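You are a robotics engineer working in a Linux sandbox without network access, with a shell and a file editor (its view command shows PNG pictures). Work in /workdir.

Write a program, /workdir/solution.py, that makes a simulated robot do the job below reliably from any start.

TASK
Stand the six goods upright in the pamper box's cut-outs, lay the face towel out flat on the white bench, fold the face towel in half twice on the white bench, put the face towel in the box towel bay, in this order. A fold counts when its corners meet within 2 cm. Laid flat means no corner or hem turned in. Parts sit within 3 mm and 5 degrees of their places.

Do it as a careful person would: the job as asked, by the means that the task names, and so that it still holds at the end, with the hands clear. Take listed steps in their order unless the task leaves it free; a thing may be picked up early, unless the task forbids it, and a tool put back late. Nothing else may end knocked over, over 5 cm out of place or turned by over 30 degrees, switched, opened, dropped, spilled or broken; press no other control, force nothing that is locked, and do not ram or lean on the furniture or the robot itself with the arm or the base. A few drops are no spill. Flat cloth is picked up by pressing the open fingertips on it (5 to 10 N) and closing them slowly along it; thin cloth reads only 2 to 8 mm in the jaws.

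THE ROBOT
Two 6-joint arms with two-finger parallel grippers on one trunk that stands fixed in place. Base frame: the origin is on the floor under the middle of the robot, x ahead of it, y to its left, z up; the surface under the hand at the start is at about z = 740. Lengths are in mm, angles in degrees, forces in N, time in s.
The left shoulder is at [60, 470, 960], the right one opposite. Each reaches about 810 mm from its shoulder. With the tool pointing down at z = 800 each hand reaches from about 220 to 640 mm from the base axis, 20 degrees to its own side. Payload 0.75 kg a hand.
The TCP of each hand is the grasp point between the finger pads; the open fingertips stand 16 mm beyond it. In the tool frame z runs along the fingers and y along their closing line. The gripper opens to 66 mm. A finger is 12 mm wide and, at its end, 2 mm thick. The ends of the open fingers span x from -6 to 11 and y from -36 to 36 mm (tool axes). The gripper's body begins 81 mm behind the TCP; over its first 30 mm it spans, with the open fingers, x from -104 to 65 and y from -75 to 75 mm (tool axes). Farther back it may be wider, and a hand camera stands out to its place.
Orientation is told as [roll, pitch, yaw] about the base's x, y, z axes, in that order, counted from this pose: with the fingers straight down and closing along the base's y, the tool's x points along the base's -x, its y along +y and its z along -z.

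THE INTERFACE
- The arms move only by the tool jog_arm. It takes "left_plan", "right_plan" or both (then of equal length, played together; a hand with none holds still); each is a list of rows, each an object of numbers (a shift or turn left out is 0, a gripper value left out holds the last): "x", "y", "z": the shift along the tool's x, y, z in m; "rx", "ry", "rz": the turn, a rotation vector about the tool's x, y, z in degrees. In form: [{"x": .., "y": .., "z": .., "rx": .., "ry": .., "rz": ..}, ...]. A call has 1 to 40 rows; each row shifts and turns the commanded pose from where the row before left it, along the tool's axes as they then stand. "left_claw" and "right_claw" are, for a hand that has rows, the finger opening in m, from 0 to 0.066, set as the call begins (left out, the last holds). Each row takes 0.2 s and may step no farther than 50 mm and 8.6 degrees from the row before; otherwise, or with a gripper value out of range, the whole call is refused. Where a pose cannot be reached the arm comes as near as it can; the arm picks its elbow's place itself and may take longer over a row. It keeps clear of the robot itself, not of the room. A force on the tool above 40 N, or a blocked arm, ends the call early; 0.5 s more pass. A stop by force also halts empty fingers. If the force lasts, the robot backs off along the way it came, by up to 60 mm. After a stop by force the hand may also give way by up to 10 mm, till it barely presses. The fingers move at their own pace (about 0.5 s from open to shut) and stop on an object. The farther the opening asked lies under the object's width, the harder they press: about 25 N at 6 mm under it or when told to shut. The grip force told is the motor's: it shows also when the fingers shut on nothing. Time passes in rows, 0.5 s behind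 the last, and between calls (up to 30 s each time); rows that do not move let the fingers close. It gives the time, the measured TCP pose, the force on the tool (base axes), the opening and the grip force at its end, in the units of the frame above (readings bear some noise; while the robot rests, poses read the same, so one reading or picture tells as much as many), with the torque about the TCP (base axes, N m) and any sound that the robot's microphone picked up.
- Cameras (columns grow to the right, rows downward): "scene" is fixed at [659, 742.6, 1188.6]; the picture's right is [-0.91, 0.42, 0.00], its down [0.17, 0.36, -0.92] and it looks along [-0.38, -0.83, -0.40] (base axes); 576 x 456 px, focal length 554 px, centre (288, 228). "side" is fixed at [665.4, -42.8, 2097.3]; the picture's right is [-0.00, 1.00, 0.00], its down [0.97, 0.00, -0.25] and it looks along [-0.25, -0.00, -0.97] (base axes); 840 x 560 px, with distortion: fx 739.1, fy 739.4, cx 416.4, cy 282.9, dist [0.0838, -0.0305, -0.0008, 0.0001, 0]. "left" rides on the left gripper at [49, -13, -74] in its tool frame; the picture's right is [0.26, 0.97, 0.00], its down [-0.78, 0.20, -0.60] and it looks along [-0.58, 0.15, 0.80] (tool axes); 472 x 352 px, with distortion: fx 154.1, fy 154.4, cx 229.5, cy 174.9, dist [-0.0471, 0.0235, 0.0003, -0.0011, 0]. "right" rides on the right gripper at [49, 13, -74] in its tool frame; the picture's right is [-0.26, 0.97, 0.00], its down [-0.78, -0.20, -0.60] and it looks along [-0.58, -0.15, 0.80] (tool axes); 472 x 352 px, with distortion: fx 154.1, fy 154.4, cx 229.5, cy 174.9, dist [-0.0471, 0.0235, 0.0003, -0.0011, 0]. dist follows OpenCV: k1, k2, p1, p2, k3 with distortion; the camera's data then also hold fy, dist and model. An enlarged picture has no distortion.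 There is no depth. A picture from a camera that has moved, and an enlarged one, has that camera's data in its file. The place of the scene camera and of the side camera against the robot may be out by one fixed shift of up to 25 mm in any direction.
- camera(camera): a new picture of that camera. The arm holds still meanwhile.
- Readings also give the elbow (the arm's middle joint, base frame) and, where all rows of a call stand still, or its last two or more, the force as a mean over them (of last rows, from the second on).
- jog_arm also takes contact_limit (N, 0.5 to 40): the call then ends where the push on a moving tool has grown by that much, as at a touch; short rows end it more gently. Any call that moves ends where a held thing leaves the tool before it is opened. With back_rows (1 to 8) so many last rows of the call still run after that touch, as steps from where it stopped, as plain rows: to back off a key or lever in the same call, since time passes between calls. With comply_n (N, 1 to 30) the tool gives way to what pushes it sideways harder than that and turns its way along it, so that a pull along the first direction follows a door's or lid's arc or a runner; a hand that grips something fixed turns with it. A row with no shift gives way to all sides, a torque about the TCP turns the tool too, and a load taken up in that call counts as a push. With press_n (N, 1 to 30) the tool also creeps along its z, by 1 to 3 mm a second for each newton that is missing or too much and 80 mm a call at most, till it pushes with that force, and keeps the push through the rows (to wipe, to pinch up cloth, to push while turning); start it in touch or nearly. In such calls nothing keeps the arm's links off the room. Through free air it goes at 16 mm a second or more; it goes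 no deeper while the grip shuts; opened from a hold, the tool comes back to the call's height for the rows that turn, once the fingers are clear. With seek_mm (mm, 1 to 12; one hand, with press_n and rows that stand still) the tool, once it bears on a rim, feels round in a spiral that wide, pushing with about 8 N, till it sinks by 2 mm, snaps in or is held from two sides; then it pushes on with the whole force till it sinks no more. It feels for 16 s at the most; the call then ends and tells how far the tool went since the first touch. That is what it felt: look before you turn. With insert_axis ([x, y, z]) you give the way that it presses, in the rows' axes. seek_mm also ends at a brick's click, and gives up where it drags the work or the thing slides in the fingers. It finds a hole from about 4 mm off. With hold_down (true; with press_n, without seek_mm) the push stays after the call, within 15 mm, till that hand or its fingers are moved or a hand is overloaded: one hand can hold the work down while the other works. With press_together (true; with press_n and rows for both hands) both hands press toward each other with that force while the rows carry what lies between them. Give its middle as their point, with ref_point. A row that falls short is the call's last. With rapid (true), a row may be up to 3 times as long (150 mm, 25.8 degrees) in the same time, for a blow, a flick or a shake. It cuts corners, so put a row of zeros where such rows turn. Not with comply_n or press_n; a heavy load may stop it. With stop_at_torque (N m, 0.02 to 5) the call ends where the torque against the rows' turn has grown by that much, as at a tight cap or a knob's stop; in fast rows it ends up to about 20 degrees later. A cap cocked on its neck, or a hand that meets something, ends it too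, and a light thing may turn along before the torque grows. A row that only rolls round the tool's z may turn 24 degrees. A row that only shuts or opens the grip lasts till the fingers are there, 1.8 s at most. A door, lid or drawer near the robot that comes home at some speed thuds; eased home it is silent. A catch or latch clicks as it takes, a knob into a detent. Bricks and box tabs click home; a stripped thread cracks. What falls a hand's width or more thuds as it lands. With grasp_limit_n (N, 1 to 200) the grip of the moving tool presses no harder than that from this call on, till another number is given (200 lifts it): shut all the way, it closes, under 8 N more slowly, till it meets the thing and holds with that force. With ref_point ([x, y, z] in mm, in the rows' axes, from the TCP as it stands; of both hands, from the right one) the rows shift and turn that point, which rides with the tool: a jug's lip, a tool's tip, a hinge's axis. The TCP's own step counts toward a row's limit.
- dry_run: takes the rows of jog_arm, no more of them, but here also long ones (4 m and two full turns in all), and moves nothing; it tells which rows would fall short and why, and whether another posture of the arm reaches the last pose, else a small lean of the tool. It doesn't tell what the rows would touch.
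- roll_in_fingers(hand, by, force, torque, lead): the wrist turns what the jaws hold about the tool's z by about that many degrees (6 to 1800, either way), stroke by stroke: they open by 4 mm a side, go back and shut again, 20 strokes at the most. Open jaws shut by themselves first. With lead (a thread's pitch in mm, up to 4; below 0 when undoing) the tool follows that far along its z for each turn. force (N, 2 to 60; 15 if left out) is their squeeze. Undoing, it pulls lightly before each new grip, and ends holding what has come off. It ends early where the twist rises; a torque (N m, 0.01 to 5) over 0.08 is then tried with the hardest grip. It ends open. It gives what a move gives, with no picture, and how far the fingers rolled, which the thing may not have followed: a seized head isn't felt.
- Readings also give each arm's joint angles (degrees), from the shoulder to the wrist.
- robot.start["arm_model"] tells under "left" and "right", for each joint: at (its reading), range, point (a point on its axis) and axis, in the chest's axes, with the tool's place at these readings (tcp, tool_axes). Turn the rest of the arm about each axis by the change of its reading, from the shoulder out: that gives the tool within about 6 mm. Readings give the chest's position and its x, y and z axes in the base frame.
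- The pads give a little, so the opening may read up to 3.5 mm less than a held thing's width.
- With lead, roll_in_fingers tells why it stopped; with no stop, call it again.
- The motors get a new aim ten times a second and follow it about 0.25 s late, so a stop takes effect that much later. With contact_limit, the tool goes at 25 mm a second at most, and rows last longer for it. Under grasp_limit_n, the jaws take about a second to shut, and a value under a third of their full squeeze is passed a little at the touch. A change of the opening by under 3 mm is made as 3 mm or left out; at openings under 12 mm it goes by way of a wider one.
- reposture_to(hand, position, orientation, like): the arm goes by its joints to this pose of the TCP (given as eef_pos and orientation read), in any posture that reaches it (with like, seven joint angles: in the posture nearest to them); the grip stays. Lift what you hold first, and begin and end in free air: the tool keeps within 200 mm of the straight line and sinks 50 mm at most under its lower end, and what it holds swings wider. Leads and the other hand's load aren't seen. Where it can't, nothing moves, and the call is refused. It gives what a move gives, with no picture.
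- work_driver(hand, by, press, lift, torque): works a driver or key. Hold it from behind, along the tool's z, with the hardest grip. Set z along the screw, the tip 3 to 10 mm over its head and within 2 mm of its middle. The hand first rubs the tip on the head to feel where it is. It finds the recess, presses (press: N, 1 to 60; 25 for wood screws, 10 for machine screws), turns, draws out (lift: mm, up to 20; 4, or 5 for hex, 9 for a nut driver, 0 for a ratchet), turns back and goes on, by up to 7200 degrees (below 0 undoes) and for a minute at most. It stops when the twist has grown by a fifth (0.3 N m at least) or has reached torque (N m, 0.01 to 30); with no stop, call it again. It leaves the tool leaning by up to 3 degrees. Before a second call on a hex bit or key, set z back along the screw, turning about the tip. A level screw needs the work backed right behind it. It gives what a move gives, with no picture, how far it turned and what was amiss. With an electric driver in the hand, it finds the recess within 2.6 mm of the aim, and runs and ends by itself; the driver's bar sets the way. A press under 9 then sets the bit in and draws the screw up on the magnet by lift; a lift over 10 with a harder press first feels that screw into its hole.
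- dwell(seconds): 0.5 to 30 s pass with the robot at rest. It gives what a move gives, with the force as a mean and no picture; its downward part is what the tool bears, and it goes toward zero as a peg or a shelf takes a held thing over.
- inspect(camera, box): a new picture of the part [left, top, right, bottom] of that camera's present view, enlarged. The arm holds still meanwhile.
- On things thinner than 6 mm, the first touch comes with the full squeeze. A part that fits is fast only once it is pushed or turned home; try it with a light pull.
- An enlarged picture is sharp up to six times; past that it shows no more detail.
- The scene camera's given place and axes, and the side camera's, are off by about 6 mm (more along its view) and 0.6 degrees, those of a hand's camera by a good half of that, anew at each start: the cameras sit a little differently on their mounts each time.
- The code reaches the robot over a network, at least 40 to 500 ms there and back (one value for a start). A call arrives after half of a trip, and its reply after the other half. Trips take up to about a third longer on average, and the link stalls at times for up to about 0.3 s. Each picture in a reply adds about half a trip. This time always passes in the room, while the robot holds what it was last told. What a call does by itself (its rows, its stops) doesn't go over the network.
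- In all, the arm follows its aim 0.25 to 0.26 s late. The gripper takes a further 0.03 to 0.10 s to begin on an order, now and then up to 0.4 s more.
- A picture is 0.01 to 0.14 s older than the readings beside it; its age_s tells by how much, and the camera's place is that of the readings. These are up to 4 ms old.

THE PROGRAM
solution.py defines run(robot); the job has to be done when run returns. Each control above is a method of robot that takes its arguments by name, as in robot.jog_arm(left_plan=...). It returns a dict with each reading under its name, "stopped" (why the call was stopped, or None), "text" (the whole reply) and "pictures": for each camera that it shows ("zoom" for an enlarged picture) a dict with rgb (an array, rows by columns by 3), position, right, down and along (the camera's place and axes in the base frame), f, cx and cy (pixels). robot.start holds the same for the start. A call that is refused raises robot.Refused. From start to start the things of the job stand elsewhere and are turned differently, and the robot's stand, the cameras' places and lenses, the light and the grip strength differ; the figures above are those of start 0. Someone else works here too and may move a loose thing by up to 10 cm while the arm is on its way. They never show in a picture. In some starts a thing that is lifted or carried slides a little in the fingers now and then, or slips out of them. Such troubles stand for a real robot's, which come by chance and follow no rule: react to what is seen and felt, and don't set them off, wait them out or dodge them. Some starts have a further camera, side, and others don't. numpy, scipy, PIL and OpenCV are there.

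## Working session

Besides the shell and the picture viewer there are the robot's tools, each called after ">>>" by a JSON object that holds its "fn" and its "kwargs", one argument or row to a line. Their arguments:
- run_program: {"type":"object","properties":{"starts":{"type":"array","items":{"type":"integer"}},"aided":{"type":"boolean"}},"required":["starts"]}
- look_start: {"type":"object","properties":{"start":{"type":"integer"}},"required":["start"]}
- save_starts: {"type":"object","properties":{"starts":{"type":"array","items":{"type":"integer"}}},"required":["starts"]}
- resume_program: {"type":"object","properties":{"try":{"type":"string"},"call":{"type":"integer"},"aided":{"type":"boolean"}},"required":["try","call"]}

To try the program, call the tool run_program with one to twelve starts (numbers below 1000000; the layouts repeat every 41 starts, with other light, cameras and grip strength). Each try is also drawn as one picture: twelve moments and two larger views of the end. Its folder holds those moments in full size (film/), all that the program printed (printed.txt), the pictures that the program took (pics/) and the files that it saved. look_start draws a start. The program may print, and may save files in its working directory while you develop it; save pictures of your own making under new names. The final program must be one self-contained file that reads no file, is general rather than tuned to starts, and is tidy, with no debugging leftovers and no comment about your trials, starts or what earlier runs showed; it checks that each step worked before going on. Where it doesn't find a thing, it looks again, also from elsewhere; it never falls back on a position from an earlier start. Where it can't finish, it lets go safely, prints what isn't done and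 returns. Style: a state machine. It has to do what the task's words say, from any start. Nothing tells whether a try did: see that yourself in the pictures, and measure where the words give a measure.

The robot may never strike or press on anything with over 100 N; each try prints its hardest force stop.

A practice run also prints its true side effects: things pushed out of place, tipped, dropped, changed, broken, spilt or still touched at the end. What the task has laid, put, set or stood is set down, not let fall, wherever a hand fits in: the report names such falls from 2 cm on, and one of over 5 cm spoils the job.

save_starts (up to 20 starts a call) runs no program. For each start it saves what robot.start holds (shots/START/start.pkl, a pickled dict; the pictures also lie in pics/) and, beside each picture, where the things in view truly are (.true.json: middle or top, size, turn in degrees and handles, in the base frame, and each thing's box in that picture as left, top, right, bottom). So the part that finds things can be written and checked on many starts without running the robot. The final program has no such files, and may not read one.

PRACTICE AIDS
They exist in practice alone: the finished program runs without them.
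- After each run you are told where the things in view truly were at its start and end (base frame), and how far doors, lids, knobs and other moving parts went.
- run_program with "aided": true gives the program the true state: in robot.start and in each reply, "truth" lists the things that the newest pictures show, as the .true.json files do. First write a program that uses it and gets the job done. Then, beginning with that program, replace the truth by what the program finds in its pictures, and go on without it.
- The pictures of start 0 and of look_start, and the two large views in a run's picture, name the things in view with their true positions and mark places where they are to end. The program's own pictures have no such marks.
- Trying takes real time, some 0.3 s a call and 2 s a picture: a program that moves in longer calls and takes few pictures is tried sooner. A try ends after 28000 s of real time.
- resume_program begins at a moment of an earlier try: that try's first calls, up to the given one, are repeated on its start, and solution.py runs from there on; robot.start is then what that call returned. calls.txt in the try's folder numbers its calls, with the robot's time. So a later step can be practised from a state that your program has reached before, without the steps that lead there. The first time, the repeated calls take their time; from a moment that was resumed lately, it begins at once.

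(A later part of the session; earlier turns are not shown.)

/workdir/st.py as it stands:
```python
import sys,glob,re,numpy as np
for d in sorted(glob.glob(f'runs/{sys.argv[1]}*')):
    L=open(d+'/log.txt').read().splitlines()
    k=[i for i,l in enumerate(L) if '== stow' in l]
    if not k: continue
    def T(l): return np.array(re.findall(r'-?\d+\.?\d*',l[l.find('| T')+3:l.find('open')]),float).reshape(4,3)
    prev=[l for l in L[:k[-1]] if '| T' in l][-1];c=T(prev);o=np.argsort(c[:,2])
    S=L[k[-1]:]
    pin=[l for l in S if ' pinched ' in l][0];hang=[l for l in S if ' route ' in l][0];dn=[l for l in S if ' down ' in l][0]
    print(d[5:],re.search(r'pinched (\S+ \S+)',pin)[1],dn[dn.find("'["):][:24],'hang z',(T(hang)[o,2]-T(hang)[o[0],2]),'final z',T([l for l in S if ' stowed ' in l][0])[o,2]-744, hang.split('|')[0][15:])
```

```bash
cd /workdir && cat src/70_goods.py && cat exp/st.py
```

```text
# ------------------------------------------------------------------ the goods

HIGH = 900.0
CLEAR = 0.32


def resting(arm):
    return tool([300, 430 * arm.side, 1020], 0)


class Packing:
    """The states that put the goods into the box. Each gives the next state."""

    def obstacles(self, but=None):
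        goods = {**self.loose, **{good: self.box @ good.seat for good in self.seated}}
        return [(BOX, self.box)] + [(good, T) for good, T in goods.items() if good is not but]

    def rest(self, *arms):
        """Lift the hands away to their own sides."""
        places = {arm: resting(arm) for arm in arms or self.rig.arms}
        away = {arm: T for arm, T in places.items() if abs(difference(arm.goal, T)).max() > 10}
        if away:
            self.rig.travel(away, HIGH + 20, 40)

    def view_of(self, arm, spot, height, aside=0.0, tilt=0.0):
        """A pose from which the hand's camera sees a spot of the bench clear of the fingers."""
        facing = arm.bearing(spot) + aside
        tilts = sorted(range(-15, 50, 5), key=lambda other: abs(other - tilt))
        back = toward(facing) * (height - BENCH)
        poses = [tool(at_height(spot, height) - back * np.tan(np.radians(t)), facing, t) for t in tilts]
        return max(poses, key=lambda T: min(arm.ease(T), 8))

    def views_of(self, points, count, height, arms=None):
        """Look at the points from so many places, with one hand after the other."""
        plans, views = vantages(arms or self.rig.arms, points, count, height), []
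        for arm in sorted(self.rig.arms, key=lambda arm: arm.side * arm.goal[1, 3]):
            for T in sorted((T for chosen, T in plans if chosen is arm), key=lambda T: arm.joints(T)[5]):
                self.rest(*[other for other in self.rig.arms if other is not arm])
                self.rig.travel({arm: T}, HIGH - 40, 40, {arm: 66})
                views.append(self.rig.look(arm, points))
        return views

    def calibrate(self):
        """Find the cameras on their mounts and the joints' offsets, by looking at the fingers and the box."""
        rig = self.rig
        rig.resync(*rig.arms)
        rig.travel({arm: tool([330, 360 * arm.side, 1030], 0) for arm in rig.arms}, HIGH, claws=dict.fromkeys(rig.arms, 66))
        views = {arm: [rig.look(arm)] for arm in rig.arms}
        guess = None
        for x, y, facing in ((350, -250, 50), (420, -150, 10), (300, -100, 30), (480, -250, 60)):
            rig.travel({rig.right: tool([x, y, 1030], facing, 15)}, HIGH)
            view = rig.look(rig.right)
            views[rig.right].append(view)
            sighted = (sight_box(view, T, 3.5) for T in box_guesses(views[rig.right]))
            guess = next((upright(at_height(T[:3, 3], BENCH), yaw_of(T)) for T in sighted if T is not None), None)
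            if guess is not None:
                break
        if guess is None:
            raise Trouble("the box is not to be seen")
        sightings = []
        for arm in (rig.right, rig.left):
            spot = apply(guess, [0, 45, 0])
            for height, aside, tilt in ((1000, 0, 0), (930, 50, 10), (900, 0, 35), (930, -50, 10), (1060, -20, 30), (960, 25, 20)):
                rig.travel({arm: self.view_of(arm, spot, height, aside * -arm.side, tilt)}, HIGH)
                views[arm].append(rig.look(arm))
            self.rest(arm)
            if fit_camera(arm, views[arm]) < 0.5:
                raise Trouble("the fingers are not to be seen")
            sighted = [(view, sight_box(view, guess, 3.5)) for view in views[arm][-6:]]
            found = [(view, inverse(view.eye) @ T) for view, T in sighted if T is not None]
            if len(found) < 4:
                raise Trouble("the box was not seen often enough")
            sightings += found
        self.box, misses = fit_joints(sightings, guess)
        log("calib", len(sightings), abs(misses).max(1), rig.left.offsets, rig.right.offsets)
        if np.percentile(abs(misses).max(1), 80) > 8:
            raise Trouble("the views of the box disagree")
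        rig.resync(*rig.arms)
        self.home = self.box
        self.front = min(305.0, footprint(self.box)[:, 0].min())
        return self.survey

    def see_box(self, view, others=()):
        """Bring the box's pose up to date from a view; gives it as this view has it, or None."""
        others = [*others, *self.obstacles()[1:]]
        T, share, count = fit(BOX, self.box, [view], (6, 6, 1.5, 0.4, 0.4, 2), (8, 5, 3, 2, 2), others)
        log("box", difference(self.box, T), share, count)
        if share < 0.65 or count < 50:
            sighted = (sight_box(view, guess, 1.5, others) for guess in [self.box, *box_guesses([view])])
            T = next((T for T in sighted if T is not None and lean_of(T) < 3), None)
            if T is None:
                return None
        self.box = upright(at_height(T[:3, 3], BENCH), yaw_of(T))
        return T

    def find_box(self):
        """Look for the box from above: where it was last, then all over the right hand's part of the bench."""
        arm = self.rig.right
        self.rest(self.rig.left)
        for spot in [self.box[:3, 3], *([x, y, BENCH] for x, y in product((400, 560), (-100, -400, 100)))]:
            self.rig.travel({arm: self.view_of(arm, spot, 1000)}, HIGH + 20)
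            if self.see_box(self.rig.look(arm)) is not None:
                return
        raise Trouble("the box is not to be seen")

    def seek(self, good, views, in_box=False):
        """Find a good in the views and keep its pose; a doubtful find is looked at again from close by."""
        T, merit = find_good(good, views, self.box, self.obstacles(good), in_box)
        log("found", good.name, T, merit)
        if T is not None and (merit < 0.55 or lies(T)):
            views = views + self.views_of(self.around(good, T, 45), 2, 940, [self.rig.right])
            T, merit = find_good(good, views, self.box, self.obstacles(good), in_box)
            log("again", good.name, T, merit)
        if T is not None:
            self.loose[good] = T
            self.front = min(self.front, T[0, 3] - good.radius)

    def survey(self):
        """Find the box and all goods that are not in their cut-outs, looking farther afield if need be."""
        arm, views = self.rig.right, []
        self.look_again, self.loose = self.survey, {}
        self.find_box()
        rounds = [[(430, -180, 30, 10), (480, -420, 0, 10), (250, -420, 0, 0), (250, -200, 20, 0)],
                  [(590, -170, 25, 30), (600, -400, 0, 25), (480, -600, -15, 10), (260, -600, -20, 0)],
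                  [(400, 0, 50, 15), (280, -40, 40, 0), (500, 30, 45, 35), (330, 140, 60, 30)], []]
        for stops in rounds:
            for x, y, facing, tilt in stops:
                self.rig.travel({arm: tool([x, y, 1010], facing, tilt)}, HIGH, claws={arm: 66})
                views.append(self.rig.look(arm))
            if not stops:
                views = self.views_of(footprint(self.box) + UP * 20, 3, 980, [arm])
            for good in GOODS[::-1]:
                if good not in self.seated and good not in self.loose:
                    self.seek(good, views, not stops)
            if len(self.loose) + len(self.seated) == len(GOODS):
                return self.choose
        raise Trouble("not all goods are to be seen")

    def nearer_place(self, goods):
        """Where the box can slide past these {good: pose} so that its empty cut-outs are in easy reach."""
        arm, best = self.rig.right, (np.inf, self.box)
        seats = np.array([good.seat[:3, 3] for good in GOODS if good not in self.seated])
        for x, y in product(range(-180, 21, 20), range(-240, 1, 20)):
            end = shifted(self.box, [x, y, 0])
            holes = apply(end, seats)
            far = np.maximum([arm.distance(hole) - 600 for hole in holes], 0)
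            cost = (far ** 2).mean() / 10 + np.hypot(x, y) / 4
            steady = holes[:, 0].min() > self.front + 10 and footprint(end)[:, 0].min() > max(200, self.front - 70)
            if cost < best[0] and (steady or x == y == 0) and slide_is_free(self.box, end, goods):
                if x == y == 0 or wall_grasp(arm, self.box, end, [*goods.items()])[1] is not None:
                    best = (cost, end)
        return best

    def free_spots(self, good):
        """Places on the bench, in easy reach and away from all else, to stand a good on."""
        spots = [[x, y, BENCH] for x in range(340, 541, 50) for y in range(-540, -200, 40)]
        things = self.obstacles(good)
        rooms = [min(clearance(np.array([spot]) + UP * 15, things), 90) - 0.1 * (spot[1] + 540) for spot in spots]
        return [pose(spots[k]) for k in np.argsort(rooms)[::-1][:2]]

    def choose(self):
        """Take the next good, low ones first; before that bring the box within reach."""
        arm = self.rig.right
        waiting = [good for good in GOODS if good in self.loose]
        if not waiting:
            self.check_seats(self.seated)
            return self.return_box if self.stowed else self.park_box
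        good = waiting[0]
        far = arm.distance(apply(self.box, good.seat[:3, 3]))
        if far > 645:
            end = self.nearer_place(self.loose)[1]
            if arm.distance(apply(end, good.seat[:3, 3])) < far - 25:
                self.box_target = end
                return self.shift_box
        if far > 690:
            without = {good: self.nearer_place({g: T for g, T in self.loose.items() if g is not good})[0] for good in waiting}
            good = min(without, key=without.get)
            far = arm.distance(apply(self.box, good.seat[:3, 3]))
        self.good, self.to_box = good, far <= 690
        return self.pick

    def plan_carry(self):
        """Plan the way into the cut-out or, where one grasp won't do for that, to a free spot. Tells if there is one."""
        arm, good = self.rig.right, self.good
        start, obstacles, spots = self.loose[good], self.obstacles(good), self.free_spots(good)
        plan = best_carry(arm, good, start, [self.box @ good.seat], obstacles) if self.to_box else (np.inf,)
        if plan[0] > (40 if good in self.restood else 28):
            self.to_box = False
            plan = best_carry(arm, good, start, spots, obstacles)
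        if plan[1] is None and lies(start):
            middle = floor_at(self.box, apply(start, UP * good.height / 2))
            turns = [about(2, arm.bearing(spot[:3, 3]) + 180 - heading(start[:3, 2])) for spot in spots]
            plan = best_carry(arm, good, start, [S @ R @ shifted(start, -middle) for S, R in zip(spots, turns)], obstacles)
        if plan[1] is not None:
            log("plan", good.name, self.to_box, plan[0], plan[1].tilt, plan[1].width)
            _, self.grasp, self.loose[good], self.target = plan
        return plan[1] is not None

    def make_room(self):
        """Move what hems a good in: the nearest other good or the box."""
        arm, good = self.rig.right, self.good
        middle = apply(self.loose[good], UP * good.height / 2)
        gaps = [(clearance(middle[None], [thing]), thing[0]) for thing in self.obstacles(good)]
        gap, thing = min((entry for entry in gaps if entry[1] not in self.seated), key=first)
        if gap < 110 and thing is BOX:
            ends = [shifted(self.box, 70 * toward(angle)) for angle in range(0, 360, 30)]
            ends = [T for T in ends if footprint(T)[:, 0].min() > max(200, self.front - 70) and slide_is_free(self.box, T, self.loose)]
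            ends = [T for T in ends if clearance(middle[None], [(BOX, T)]) > gap + 30 and T[1, 3] < self.home[1, 3] + 10]
            self.slide_box(sorted(ends, key=lambda T: arm.distance(T[:3, 3])))
            return self.pick
        if gap < 110:
            self.good, self.to_box = thing, False
            if self.plan_carry():
                return self.pick
        raise Trouble(f"there is no way to take the {good.name}")

    def shift_box(self):
        self.slide_box([self.box_target])
        return self.choose

    def slide_box(self, ends):
        """Hold the box by a long wall and slide it to the first of these poses to which the hand can bring it."""
        rig, arm = self.rig, self.rig.right
        goods = self.obstacles()[1:]
        for _ in range(4):
            before = self.box
            holds = ((end, wall_grasp(arm, before, end, goods)[1]) for end in ends)
            end, hold = next((pair for pair in holds if pair[1] is not None), (None, None))
            if hold is None:
                raise Trouble("there is no way to hold the box")
            rig.travel({arm: shifted(before @ hold, UP * 75)}, HIGH, claws={arm: 40})
            seen = self.see_box(rig.look(arm))
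            if seen is None:
                self.find_box()
            elif np.linalg.norm(seen[:3, 3] - before[:3, 3]) < 10:
                break
        else:
            raise Trouble("the box does not stay where it is")
        hand = seen @ hold
        rig.move({arm: [shifted(hand, UP * 22)]}, 18, {arm: WALL_OPENING})
        arm.learn(0.6)
        rig.move({arm: [hand]}, 8)
        rig.grip({arm: 0})
        log("wall", difference(hand, arm.now), arm.opening)
        if not 1.5 < arm.opening < 8:
            raise Trouble("the fingers missed the box's wall")
        held = inverse(arm.now) @ seen
        try:
            rig.move({arm: [shifted(end @ inverse(held), UP * 2)]}, 14)
        finally:
            self.box = upright(at_height((arm.now @ held)[:3, 3], BENCH), yaw_of(arm.now @ held))
        log("slid", end, self.box)
        rig.grip({arm: WALL_OPENING})
        rig.shift(arm, UP * 80)
        if self.see_box(rig.look(arm)) is None:
            self.find_box()
        log("slid to", self.box)
        if np.linalg.norm(self.box[:3, 3] - end[:3, 3]) > 25:
            raise Trouble("the box did not come along")

    def around(self, good, T, margin):
        """Corners of the space that a good takes at pose T, with a margin."""
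        side = 2 * (good.radius + margin)
        return apply(T, np.vstack([level(oblong(side, side), z) for z in (-margin, good.height + margin)]))

    def headroom(self, a, b, but=None):
        """The top of what stands near the way from a to b."""
        way = np.linspace(a[:2], b[:2], 30)
        tops = [apply(T, UP * good.height)[2] for good, T in self.obstacles(but)[1:]
                if np.linalg.norm(way - T[:2, 3], axis=1).min() < 95]
        return max([BENCH + WALL_TOP + 2, *tops])

    def pick(self):
        """Look at the good from close by, take it and lift it."""
        rig, arm, good = self.rig, self.rig.right, self.good
        for _ in range(3):
            if not self.plan_carry():
                return self.make_room
            start = self.loose[good]
            hand = start @ self.grasp.pose
            top = self.headroom(start[:3, 3], start[:3, 3])
            rig.travel({arm: shifted(hand, UP * (top + 42 - hand[2, 3]))}, HIGH, claws={arm: 66})
            view = rig.look(arm, self.around(good, start, 14))
            guesses = [upright(start[:3, 3], yaw) @ pose(axes=start[:3, :3]) for yaw in (0, -8, 8)]
            seen, share = settle(good, guesses, [view], 10, self.obstacles(good))
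            log("close", good.name, difference(start, seen), share)
            if share < CLEAR:
                raise Trouble(f"the {good.name} is not where it was")
            self.loose[good] = seen
            if self.grasp.cost(arm, seen, self.obstacles(good)) < np.inf:
                break
        else:
            raise Trouble(f"the {good.name} could not be made out")
        rig.move({arm: [shifted(seen @ self.grasp.pose, UP * (good.height - good.grip + 18))]}, 14, {arm: self.grasp.opening})
        arm.learn(0.6)
        seen, share = settle(good, [seen], [rig.look(arm, self.around(good, seen, 10))], 4, self.obstacles(good))
        log("last", difference(self.loose[good], seen), share)
        if share < CLEAR - 0.04:
            raise Trouble(f"the {good.name} is no longer where it was")
        hand = seen @ self.grasp.pose
        rig.move({arm: [shifted(hand, UP * (good.height - good.grip + 10)), hand]}, 6)
        rig.correct([arm], 3)
        log("at grasp", difference(hand, arm.now))
        rig.grip({arm: 0})
        log("gripped", arm.opening, self.grasp.width)
        if not -5 < arm.opening - self.grasp.width < 2:
            raise Trouble(f"the fingers missed the {good.name}")
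        slip = difference(arm.now, hand)
        self.held = pose(slip[:3] * [1, 0, 1]) @ inverse(self.grasp.pose)
        del self.loose[good]
        return self.insert if self.to_box else self.set_down

    def carry(self, T):
        """Carry the held good, low over what is in the way, to pose T."""
        arm = self.rig.right
        foot = self.headroom((arm.now @ self.held)[:3, 3], T[:3, 3]) + 22
        hand = T @ inverse(self.held)
        self.rig.travel({arm: hand}, foot + hand[2, 3] - T[2, 3], 20)

    def see_held(self):
        """Bring up to date how the good sits in the fingers."""
        arm, good = self.rig.right, self.good
        if arm.opening < self.grasp.width - 8:
            raise Trouble(f"the {good.name} slipped out of the fingers")
        view = self.rig.look(arm, self.around(good, arm.now @ self.held, 10))
        log("held", good.name, difference(self.held, in_fingers(good, self.held, view)))
        self.held = in_fingers(good, self.held, view)

    def insert(self):
        """Dip the held good's foot into its cut-out, slide it to the wall, set it upright and lower it."""
        rig, arm, good = self.rig, self.rig.right, self.good
        depth = INSERT_TOP - HOLE_FLOOR
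        seat = inverse(self.box) @ self.target
        for attempt in range(6):
            before = self.box
            if self.grasp.cost(arm, before @ seat, self.obstacles()[1:]) == np.inf:
                raise Trouble(f"the cut-out for the {good.name} is out of reach")
            self.carry(shifted(before @ seat, UP * (depth + 22)))
            self.see_held()
            box = self.see_box(rig.look(arm), [(good, arm.now @ self.held)])
            if box is None:
                self.find_box()
            if box is None or np.linalg.norm(apply(box, seat[:3, 3]) - apply(before, seat[:3, 3])) > 20:
                continue
            mouth = upright(apply(box @ seat, UP * depth), yaw_of(box @ seat))
            entry, way = tilted_entry(arm, good, mouth, self.held, self.obstacles())
            back = inverse(self.held)
            for height in (12, 6):
                rig.move({arm: [shifted(entry, UP * height - 3 * way) @ back]}, 6)
                log("hover", difference(arm.goal @ self.held, arm.now @ self.held))
                arm.learn(0.5)
            rig.move({arm: [shifted(entry, -UP * 3 - 3 * way) @ back]}, 3, press=0.3)
            log("dipped", difference(shifted(entry, -3 * way), arm.now @ self.held))
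            rig.shift(arm, 7 * way, 2, press=0.3)
            log("wall", difference(entry, arm.now @ self.held))
            rig.move({arm: [shifted(mouth, -UP * 7 + 2 * way) @ back]}, 3, press=0.3)
            off = difference(mouth, arm.now @ self.held)
            log("upright", attempt, good.name, off)
            if off[2] < -3.5:
                rig.move({arm: [upright(at_height((arm.now @ self.held)[:3, 3], mouth[2, 3] - depth), yaw_of(mouth)) @ back]}, 3, press=0.3)
                off = difference(mouth, arm.now @ self.held)
                log("bottom", good.name, off)
                if off[2] < 4 - depth:
                    break
            rig.move({arm: [shifted(arm.now, UP * (25 - off[2]))]}, 6)
        else:
            raise Trouble(f"the {good.name} does not go into its cut-out")
        rig.grip({arm: self.grasp.opening})
        rig.shift(arm, UP * 75, 14)
        self.seated.append(good)
        self.held = None
        self.check_seats([good])
        return self.choose

    def check_seats(self, goods):
        """See, from where the hand is or else from above, that these goods stand home in their cut-outs."""
        arm = self.rig.right

        def shows_home(good):
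            T, share, count = fit(good, box @ good.seat, [view], (1, 1, 5, 1, 1, 1), others=self.obstacles(good))
            log("seated", good.name, difference(box @ good.seat, T), share, count)
            return share > 0.4 and count > 20 and difference(box @ good.seat, T)[2] < 6

        for aside in (0, 40, -40, 80, None):
            view = self.rig.look(arm)
            box = self.see_box(view)
            goods = [good for good in goods if box is None or not shows_home(good)]
            if not goods:
                return
            if aside is not None:
                self.rig.travel({arm: self.view_of(arm, apply(self.box, [0, 70, 0]), 950, aside)}, HIGH, claws={arm: 66})
        if box is not None:
            self.seated = [good for good in self.seated if good not in goods]
        raise Trouble(f"the {goods[0].name} is not to be seen in its cut-out")

    def set_down(self):
        """Set the held good down on the bench."""
        rig, arm, good = self.rig, self.rig.right, self.good
        self.carry(shifted(self.target, UP * 25))
        self.see_held()
        hand = self.target @ inverse(self.held)
        rig.move({arm: [shifted(hand, UP * 9)]}, 6)
        arm.learn(0.6)
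        rig.move({arm: [hand]}, 3, press=0.3)
        self.loose[good] = pose(at_height((arm.now @ self.held)[:3, 3], self.target[2, 3]), self.target[:3, :3])
        self.restood.add(good)
        self.held = None
        rig.grip({arm: self.grasp.opening})
        rig.shift(arm, UP * 75, 14)
        return self.finish if self.failure else self.choose

    def put_back(self):
        """Lift the held good clear and choose a free spot for it."""
        arm = self.rig.right
        self.rig.shift(arm, UP * max(0, BENCH + 70 - (arm.now @ self.held)[2, 3]), 8)
        cost, self.target = self.grasp.easiest(arm, self.free_spots(self.good), self.obstacles())
        return self.set_down

    def park_box(self):
        """Slide the box to the right, so that both hands have room for the towel."""
        self.look_again = self.park_box
        arm, goods = self.rig.right, self.obstacles()[1:]
        self.find_box()
        places = [upright([x, -410, BENCH], yaw_of(self.box)) for x in np.arange(max(self.front + 140, 380), 600, 25)]
        places.sort(key=lambda T: min(wall_grasp(arm, self.box, T, goods)[0], 500) / 4 - stow_route(arm, T)[0])
        self.slide_box(places)
        self.rest(arm)
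        return self.inspect_towel

    def return_box(self):
        """Slide the box back to where it stood."""
        self.look_again = self.return_box
        self.find_box()
        if np.linalg.norm(self.box[:3, 3] - self.home[:3, 3]) > 38:
            shifts = [size * toward(angle) for size in (0, 15, 30) for angle in (-135, -90, 180)]
            self.slide_box([shifted(self.home, shift) for shift in shifts[2:]])
            return self.return_box
        return self.finish
# stow experiments: V = dict(edge, along, bite, z, lean, press, sweep, ...)
_ORD=[None]
def _lay(job,tag):
    t=TRUTH.get('towel');c=np.array(t['own_corners'])
    if _ORD[0] is None: _ORD[0]=np.argsort(c[:,2])
    c=c[_ORD[0]];u=toward(job.open_side);v=toward(job.open_side-90);d=np.linalg.norm((c[:,None]-c)[...,:2],axis=2).max()
    r=c-c.mean(0)
    log('LAY',tag,' '.join('%3.0f,%3.0f'%(p@u,p@v) for p in r),'(%.1f)'%d,'z',(c[:,2]-740).round())
def _course(V,lean):
    e=V['end']
    return [(55,215,0),(55,150,0),(20,120,0.3),(-e+14,72,0.75),(-e,V['rise']+lean/2,1)] if 'course' not in V else V['course'](e,lean)
def edge_route(arm,box,V):
    middle,options=apply(box,BAY_MIDDLE),[]
    goods=[(good,box@good.seat) for good in GOODS]
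    for way,side,lean in product(yaw_of(box)+np.array([0,90,180]),(-90,90),[l for l in (40,32,24,16) if l<=V['rl']]):
        sg=1 if V['edge']=='v' else -1
        m=middle+V['along']*toward(way-90*sg)
        route=[tips_at(m+a*toward(way)+UP*r,way+side,lean*s,way) for a,r,s in _course(V,lean)]
        ease=arm.ease_along(route+backed_off(route[-1]));points=apply(route[-1],hand_points(V['open']))
        room=min(clearance(points,[(BOX,box),*goods])*3,points[:,0].min()-205)
        options.append((min(ease,room,4)*10+lean+min(ease,15)/2-side/45,side,route,way,lean))
    return max(options,key=first)
def op(job,V,real):
    rig,arm=job.rig,job.rig.right;C=job.corners
    a,b=dict(k=C[:2],o=C[:2],u=(C[1],C[2]),v=(C[1],C[0]),c=(C[2],C[3]))[V['edge']]
    inward=heading(b-a)+(-90 if V['edge']=='v' else 90)
    if V['edge'] in 'ko': a,b=(C[3],C[1]) if V['edge']=='k' else (C[1],C[3]);inward=heading(b-a)
    if real:
        job.find_box();w,side,route,way,lean=edge_route(arm,job.box,V);log('route',w,side,way,lean)
    else: side=V.get('side',-90)
    spot=a+(V['edge'] not in 'ko')*(75-V['along'])*unit(b-a)+V['bite']*toward(inward)+UP*V['z']
    def held(along,rise,lean): return tips_at(spot+along*toward(inward)+UP*rise,inward+side,lean,inward)
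    log('ease',arm.ease(held(0,0,V['lean'])))
    job.rest(rig.left);rig.travel({arm:held(-20,100,14)},HIGH,40,{arm:66})
    T=held(0,0,V['lean']);out=-toward(inward);sl=np.sin(np.radians(V['lean']));cl=np.cos(np.radians(V['lean']))
    def opened(share): return shifted(T,(V['sweep']*out*cl+UP*sl)*share*V['wide']/2+UP*V.get('up',0)*(1-share))
    job.lower({arm:opened(1)},V['wide'],V['press']);F=[]
    for share in V.get('steps',(0.65,0.3,0,0)):
        with suppress(Stopped): rig.play({arm:[arm.command(opened(share),V['press'])]*3},{arm:V['wide']*share})
        F.append((round(np.linalg.norm(arm.force)),round(arm.tips[2]-740)))
    log('pinched',arm.opening,F)
    rig.move({arm:[held(45,90,14),held(70,230,0)]},15)
    c=(np.array(TRUTH['towel']['own_corners'])[_ORD[0]]-arm.tips)@np.array([toward(job.open_side),out,UP]).T;m=(np.array(TRUTH['towel']['centre'])-arm.tips)@np.array([toward(job.open_side),out,UP]).T
    log('hung',arm.opening,' | '.join('%3.0f %3.0f %3.0f'%tuple(p) for p in [*c,m]),_snap('hang3') if V.get('snap') else '')
    if real:
        rig.move({arm:route[:1]},25);rig.move({arm:route[1:]},12);job.open_side+=way-inward
    else:
        rig.move({arm:[held(x+V['end'],r-2,V['bl']*s) for x,r,s in _course(V,V['bl'])]},12)
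    if V.get('snap'): _snap('op')
    for o in V.get('back',()):
        rig.move({arm:[shifted(arm.goal,-toward(way if real else inward)*V['back'][0]/2*0-toward(way if real else inward)*V.get('bs',5))]},5,{arm:o})
    job.let_go([arm],V['open'])
    if not real: c=np.array(TRUTH['towel']['own_corners']).mean(0);m=np.array(TRUTH['towel']['centre']);log('LAY turned',wrap(heading(c-m)-job.open_side+45),'corner',(c-spot)@toward(job.open_side),(c-spot)@out)
    job.rest(arm);_snap('stowed' if real else 'op')
BASE=dict(edge='u',along=0,bite=56,z=2,lean=20,wide=66,press=0.6,sweep=1,end=25,rise=11,rl=40,bl=25,open=28)
def run(robot):
    job,_=load_state(robot,RUN,CALL);_JOB[0]=job
    while TURN is not None and abs(wrap(TURN-job.open_side))>15:
        job.drag(np.array([400,-40,BENCH])-job.corners.mean(0),np.clip(wrap(TURN-job.open_side-1),-90,90),0);job.views=job.see_towel(2);job.misshape(146,146)
    job.rig.look(job.rig.right);_lay(job,'start');_state(job,job.stow)
    for k,V in enumerate(VARS):
        real=k==len(VARS)-1 and REAL
        if k:
            job.views=job.see_towel(2);job.misshape(146,146)
        op(job,V,real);job.rig.look(job.rig.right) if not real else job.find_box();_lay(job,k)
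REAL=True;TURN=None
def slide_in_bay(job,by,at=-10,opening=66,press=0.4,cross=True):
    rig,arm=job.rig,job.rig.right
    way=toward(job.open_side-45);spot=apply(job.box,BAY_MIDDLE)+at*way
    poses=[tips_at(spot,heading(way)+a) for a in ((0,180) if cross else (90,-90))]
    T=max(poses,key=lambda T:min(arm.ease(T),10)+min(clearance(apply(shifted(T,UP*10-by*way),hand_points(opening)),job.obstacles()),10))
    job.touch(arm,T,opening)
    h=UP*(arm.tips[2]-spot[2]);rig.move({arm:[shifted(T,h-by*way)]},8,press=press)
    log('slid',arm.tips-spot,arm.force);rig.shift(arm,UP*120,14)
def bay_test(robot):
    job,_=load_state(robot,RUN,CALL);_JOB[0]=job
    job.find_box();_ORD[0]=np.array(ORD) if ORD else None;_lay(job,'start');_snap('stowed')
    for k,V in enumerate(VARS):
        slide_in_bay(job,**V);job.find_box();_lay(job,k);_snap('stowed')
ORD=None

def trail(L,extra=25): return lambda e,lean:[(L+extra-e+10,L+60,0),(L+extra-e,L,0),(L*.72+extra*.6-e,L*.78,.3),(L*.38+extra*.3-e,L*.48,.7),(L*.12-e,L*.2,1),(-e,14,1)]
```

```bash
cd /workdir && cat src/00_head.py src/10_arm.py src/50_rig.py
```

```text
from contextlib import suppress
from functools import cached_property, lru_cache
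from itertools import permutations, product

import cv2
import numpy as np
from scipy.ndimage import gaussian_filter1d, maximum_filter1d, minimum_filter1d
from scipy.optimize import least_squares
from scipy.spatial import ConvexHull
from scipy.spatial.transform import Rotation
# ------------------------------------------------------------------ geometry

UP = np.array([0.0, 0.0, 1.0])
FINGERTIPS = np.array([3.4, 0.0, 16.0])


class Trouble(Exception):
    """A step that did not work; the state machine decides how to go on."""


class Stopped(Trouble):
    """A move that the robot ended early."""


def first(entry):
    return entry[0]


def unit(v):
    return np.asarray(v, float) / (np.linalg.norm(v, axis=-1, keepdims=True) + 1e-12)


def wrap(angle, period=360.0):
    return (angle + period / 2) % period - period / 2


def heading(v):
    return float(np.degrees(np.arctan2(v[1], v[0])))


def toward(angle):
    return np.array([np.cos(np.radians(angle)), np.sin(np.radians(angle)), 0.0])


def at_height(p, z):
    return np.array([p[0], p[1], z], float)


def turn(vector):
    return Rotation.from_rotvec(vector, degrees=True).as_matrix()


def turn_vector(matrix):
    return Rotation.from_matrix(matrix).as_rotvec(degrees=True)


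def pose(place=(0, 0, 0), axes=None):
    T = np.eye(4)
    T[:3, 3] = place
    if axes is not None:
        T[:3, :3] = axes
    return T


def about(axis, angle):
    """The pose that is turned about axis 0, 1 or 2."""
    c, s = np.cos(np.radians(angle)), np.sin(np.radians(angle))
    i, j = (axis + 1) % 3, (axis + 2) % 3
    T = np.eye(4)
    T[i, i], T[i, j], T[j, i], T[j, j] = c, -s, s, c
    return T


def inverse(T):
    return pose(-T[:3, :3].T @ T[:3, 3], T[:3, :3].T)


def apply(T, points):
    return np.asarray(points, float) @ T[:3, :3].T + T[:3, 3]


def shifted(T, shift):
    return pose(T[:3, 3] + shift, T[:3, :3])


def nudge(change):
    """The pose made of a shift and a turn vector."""
    return pose(change[:3], turn(change[3:]))


def difference(A, B):
    """The shift and the turn vector that lead from A to B, in the axes of A."""
    change = inverse(A) @ B
    return np.concatenate([change[:3, 3], turn_vector(change[:3, :3])])


def upright(place, yaw):
    return pose(place) @ about(2, yaw)


def yaw_of(T):
    return heading(T[:2, 0])


def lean_of(T):
    return float(np.degrees(np.arccos(np.clip(T[2, 2], -1, 1))))


def lies(T):
    return lean_of(T) > 45


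def blend(A, B, share):
    part = turn(turn_vector(B[:3, :3] @ A[:3, :3].T) * share)
    return pose(A[:3, 3] + share * (B[:3, 3] - A[:3, 3]), part @ A[:3, :3])


def tool(place, facing, tilt=0.0):
    """A tool pose whose camera looks along `facing`; with tilt the fingers point that way too."""
    return pose(place) @ about(2, facing) @ about(1, 180 - tilt)


def tips_at(place, facing, lean=0.0, way=0.0):
    """The tool pose that has the fingertips at a place, leaning so that they point toward `way`."""
    return pose(place, turn(lean * toward(way - 90))) @ tool([0, 0, 0], facing) @ pose(-FINGERTIPS)


# ------------------------------------------------------------------ arms


def told_pose(picture):
    axes = Rotation.from_matrix(np.transpose([picture["right"], picture["down"], picture["along"]]))
    return pose(picture["position"], axes.as_matrix())


class Lens:
    """How points in a camera's frame map to its pixels."""

    def __init__(self, picture):
        self.size = np.array(np.shape(picture["rgb"])[1::-1])
        self.focal = np.array([picture["f"], picture.get("fy", picture["f"])])
        self.centre = np.array([picture["cx"], picture["cy"]])
        self.dist = np.array(picture.get("dist", np.zeros(5)), float)

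    def project(self, points):
        x, y = np.moveaxis(points[..., :2] / np.maximum(points[..., 2:], 1e-3), -1, 0).clip(-9, 9)
        k1, k2, p1, p2, k3 = self.dist
        r2 = np.minimum(x * x + y * y, 4)
        scale = 1 + r2 * (k1 + r2 * (k2 + r2 * k3))
        bent = [x * scale + 2 * p1 * x * y + p2 * (r2 + 2 * x * x), y * scale + p1 * (r2 + 2 * y * y) + 2 * p2 * x * y]
        return np.stack(bent, -1) * self.focal + self.centre

    def rays(self, pixels):
        flat = (np.reshape(pixels, (-1, 1, 2)) - self.centre) / self.focal
        straight = cv2.undistortPoints(flat, np.eye(3), self.dist)[:, 0]
        return unit(np.column_stack([straight, np.ones(len(straight))]))


class Arm:
    """Kinematics and state of one arm.

    The joints are: azimuth, lean of the upper arm, bend of the elbow, roll of the forearm, pitch
    and roll of the wrist. They truly stand `offsets` away from where the motors read them. `goal`
    is the true pose that is wanted and `aim` what the robot was told to get there.
    """

    def __init__(self, name, start):
        model = start["arm_model"][name]
        points = np.array(model["point"]) + start["chest position"]
        self.name = name
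        self.side = 1 if name == "left" else -1
        self.shoulder = points[1]
        self.upper = np.linalg.norm(points[3] - points[1])
        self.fore = np.linalg.norm(points[5] - points[3])
        self.hand = np.linalg.norm(np.array(model["tcp"]) - model["point"][5])
        self.offsets = np.zeros(6)
        self.read(start)
        self.camera = self.camera_as_told = inverse(self.reading) @ told_pose(start["pictures"][name])
        self.lens = Lens(start["pictures"][name])
        self.halt()
        used = [0, 1, 3, 4, 5, 6]
        zero = np.array(model["at"])[used] - self.joints(self.reading)
        zero[[0, 3, 5]] = 0
        self.limits = np.array(model["range"])[used] - zero[:, None]

    def read(self, reply):
        angles = Rotation.from_euler("xyz", reply[self.name + "_orientation"], degrees=True)
        self.reading = pose(reply[self.name + "_eef_pos"], angles.as_matrix()) @ about(1, 180)
        self.force = np.array(reply[self.name + "_contact_force"])
        self.opening = reply[self.name + "_gripper_width"]
        self.squeeze = reply[self.name + "_grip_force"]

    def forward(self, q):
        elbow = upright(self.shoulder, q[0]) @ about(1, q[1]) @ pose(UP * self.upper)
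        wrist = elbow @ about(1, q[2]) @ pose(UP * self.fore)
        return wrist @ about(2, q[3]) @ about(1, q[4]) @ about(2, q[5]) @ pose(UP * self.hand)

    def wrist(self, T):
        return T[:3, 3] - self.hand * T[:3, 2] - self.shoulder

    def forearm(self, T):
        """Points from the wrist toward the elbow."""
        azimuth, lean = self.joints(T)[:2]
        elbow = apply(about(2, azimuth) @ about(1, lean), UP * self.upper)
        return self.shoulder + np.linspace(self.wrist(T), elbow, 6)[:4]

    def joints(self, T):
        w = self.wrist(T)
        a, b, d = self.upper, self.fore, np.linalg.norm(w)
        bend = np.arccos(np.clip((d * d - a * a - b * b) / (2 * a * b), -1, 1))
        lean = np.arctan2(np.hypot(w[0], w[1]), w[2]) - np.arctan2(b * np.sin(bend), a + b * np.cos(bend))
        R = (about(2, heading(w)) @ about(1, np.degrees(lean + bend)))[:3, :3].T @ T[:3, :3]
        rest = np.arctan2(R[1, 2], R[0, 2]), np.arccos(np.clip(R[2, 2], -1, 1)), np.arctan2(R[2, 1], -R[2, 0])
        return np.array([heading(w), *np.degrees([lean, bend, *rest])])

    def ease(self, T):
        """Degrees by which the pose stays off joint limits, a straight elbow and a straight wrist."""
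        q = self.joints(T) - self.offsets
        room = np.minimum(q - self.limits[:, 0], self.limits[:, 1] - q).min()
        beyond = max(0.0, np.linalg.norm(self.wrist(T)) - self.upper - self.fore)
        return min(room - 3, (q[2] - 18) / 2, q[4] - 15, 100 - abs(q[3])) - beyond

    def ease_along(self, poses):
        """The least ease of poses between which the wrist must not roll the long way round."""
        rolls = [self.joints(T)[5] for T in poses]
        return min(100 - abs(np.diff(rolls)).max(initial=0), *map(self.ease, poses))

    def within_reach(self, T):
        """The pose, drawn toward the shoulder if the elbow would have to be straight."""
        w = self.wrist(T)
        most = np.sqrt(max((self.upper + self.fore - 6) ** 2 - w[2] ** 2, 1))
        return shifted(T, -toward(heading(w)) * max(0.0, np.hypot(w[0], w[1]) - most))

    def reaching(self, place, facing, least=0):
        """The pose with the fingertips at a place that leans outward no more than the reach demands."""
        tried = []
        for lean in range(least, 60, 5):
            T = tips_at(place, facing, lean, self.bearing(place))
            tried.append((self.ease(T), T))
            if tried[-1][0] > 4:
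                break
        return max(tried, key=first)[1]

    def leg(self, A, B):
        """The way from A to B as a function of the share gone; wide turns go the way the joints can."""
        a, b = self.joints(A), self.joints(B)
        if abs(b[5] - a[5]) < 100:
            return lambda share: blend(A, B, share)
        return lambda share: pose(blend(A, B, share)[:3, 3], self.forward(a + share * (b - a))[:3, :3])

    def bearing(self, place):
        return heading(np.asarray(place)[:2] - self.shoulder[:2])

    def distance(self, place):
        return float(np.linalg.norm(np.asarray(place)[:2] - self.shoulder[:2]))

    def truly(self, reading):
        return self.forward(self.joints(reading) + self.offsets)

    @property
    def now(self):
        return self.truly(self.reading)

    @property
    def tips(self):
        return apply(self.now, FINGERTIPS)

    def halt(self):
        self.aim, self.goal = self.reading, self.now
        self.trim, self.slack = np.zeros(6), np.zeros(6)

    def command(self, T, press=0.0):
        """The aim for the next goal: each joint is told to lead by what weight and friction take away."""
        q = self.joints(self.within_reach(T))
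        lever = self.distance(T[:3, 3] - 100 * T[:3, 2]) / 1000
        lead = np.array([0.15, 0.26 - lever + press, -0.11, 0.2, 0.27, 0.22])
        play = np.array([0.28, 3.6 * lever - 0.13, 0.9, 0.36, 0.48, 0.45])
        self.slack = np.clip(self.slack + 5 * (q - self.joints(self.within_reach(self.goal))), -play, 0)
        self.goal = T
        return self.within_reach(self.forward(q - self.offsets + lead + self.slack + self.trim))

    def learn(self, gain=1.0):
        """Make later aims allow for what the joints now lack, in free air."""
        lack = self.joints(self.within_reach(self.goal)) - self.joints(self.now)
        self.trim = (self.trim + gain * lack).clip(-1.2, 1.2)


def row(before, after):
    values = difference(before, after) / [1000, 1000, 1000, 1, 1, 1]
    return dict(zip(("x", "y", "z", "rx", "ry", "rz"), map(float, values)))

# ------------------------------------------------------------------ moving and looking


class Rig:
    """The robot's controls, in true poses."""

    def __init__(self, robot):
        self.robot = robot
        self.left, self.right = self.arms = [Arm(name, robot.start) for name in ("left", "right")]

    def take(self, reply):
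        for arm in self.arms:
            arm.read(reply)
        return reply

    def play(self, paths, claws=None, **options):
        """Send {arm: aims}, all equally many."""
        aims = {arm: [arm.aim] for arm in paths}
        for step in zip(*paths.values()):
            parts = max(rows_for(aims[arm][-1], aim, 49, 8.4) for arm, aim in zip(paths, step))
            for arm, aim in zip(paths, step):
                aims[arm] += [blend(aims[arm][-1], aim, (k + 1) / parts) for k in range(parts)]
        for begin in range(0, len(aims[arm]) - 1, 40):
            call = {arm.name + "_claw": float(np.clip(width, 0, 66)) / 1000 for arm, width in (claws or {}).items()}
            for arm in paths:
                part = aims[arm][begin:begin + 41]
                call[arm.name + "_plan"] = [row(*pair) for pair in zip(part, part[1:])]
                arm.aim = part[-1]
            reply = self.take(self.robot.jog_arm(**call, **options))
            if reply["stopped"] or "out of reach" in reply["text"]:
                for arm in paths:
                    arm.halt()
                raise Stopped(reply["stopped"] or "a pose is out of reach")

    def move(self, routes, speed=30.0, claws=None, press=0.0, **options):
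        """Take each arm of {arm: true poses} along straight lines through its poses, leg by leg together.

        The speed is in mm a row. With `press` the shoulder leads downward by so many degrees more.
        """
        paths = {arm: [] for arm in routes}
        for ends in zip(*routes.values()):
            legs = {arm: arm.leg(arm.goal, end) for arm, end in zip(routes, ends)}
            count = max(rows_for(way(s), way(s + 0.2), speed / 5, 1.0) for way in legs.values() for s in (0, 0.4, 0.8))
            steps = np.arange(1, count + 1) / count
            for arm, way in legs.items():
                paths[arm] += [arm.command(way(s), press) for s in steps - 0.08 * np.sin(2 * np.pi * steps)]
        self.play(paths, claws, **options)

    def travel(self, targets, height, speed=30.0, claws=None):
        """Go to {arm: true pose}, and sideways only at this height or above it."""
        routes = {}
        for arm, T in targets.items():
            routes[arm] = [shifted(end, UP * max(0.0, height - end[2, 3])) for end in (arm.goal, T)] + [T]
            arm.trim = np.zeros(6)
        self.move(routes, speed, claws)

    def shift(self, arm, by, speed=20.0, **options):
        self.move({arm: [shifted(arm.goal, by)]}, speed, **options)

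    def grip(self, claws, **options):
        self.play({arm: [arm.aim] * 3 for arm in claws}, claws, **options)

    def correct(self, arms, tolerance, tries=2):
        """Work off what the soft joints leave between the goals and where the tools are."""
        for _ in range(tries):
            astray = [arm for arm in arms if np.linalg.norm(arm.goal[:3, 3] - arm.now[:3, 3]) > tolerance]
            if not astray:
                return
            for arm in astray:
                arm.learn()
            self.play({arm: [arm.command(arm.goal)] for arm in astray})

    def resync(self, *arms):
        """Tell the arms, which are in free air, their aims anew."""
        for arm in arms:
            arm.halt()
            angles = Rotation.from_matrix((arm.aim @ about(1, -180))[:3, :3]).as_euler("xyz", degrees=True)
            self.take(self.robot.reposture_to(hand=arm.name, position=arm.aim[:3, 3].tolist(), orientation=angles.tolist()))

    def look(self, arm, at=None):
        """A picture of the hand's camera, enlarged round the points `at` if given."""
        if at is None:
            picture = self.robot.camera(camera=arm.name)["pictures"][arm.name]
        else:
            pixels = arm.lens.project(apply(inverse(arm.now @ arm.camera), at))
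            size = arm.lens.size
            half = size * np.clip((np.ptp(pixels, axis=0) / size).max(), 0.2, 1) / 2
            middle = np.clip((pixels.min(0) + pixels.max(0)) / 2, half, size - half)
            box = [int(round(edge)) for edge in (*(middle - half), *(middle + half))]
            picture = self.robot.inspect(camera=arm.name, box=box)["pictures"]["zoom"]
        arm.reading = told_pose(picture) @ inverse(arm.camera_as_told)
        return View(picture, arm)


def rows_for(A, B, shift, angle):
    """How many rows lead from A to B if each may shift and turn so far."""
    sizes = np.linalg.norm(difference(A, B).reshape(2, 3), axis=1)
    return max(1, int(np.ceil((sizes / [shift, angle]).max())))
```

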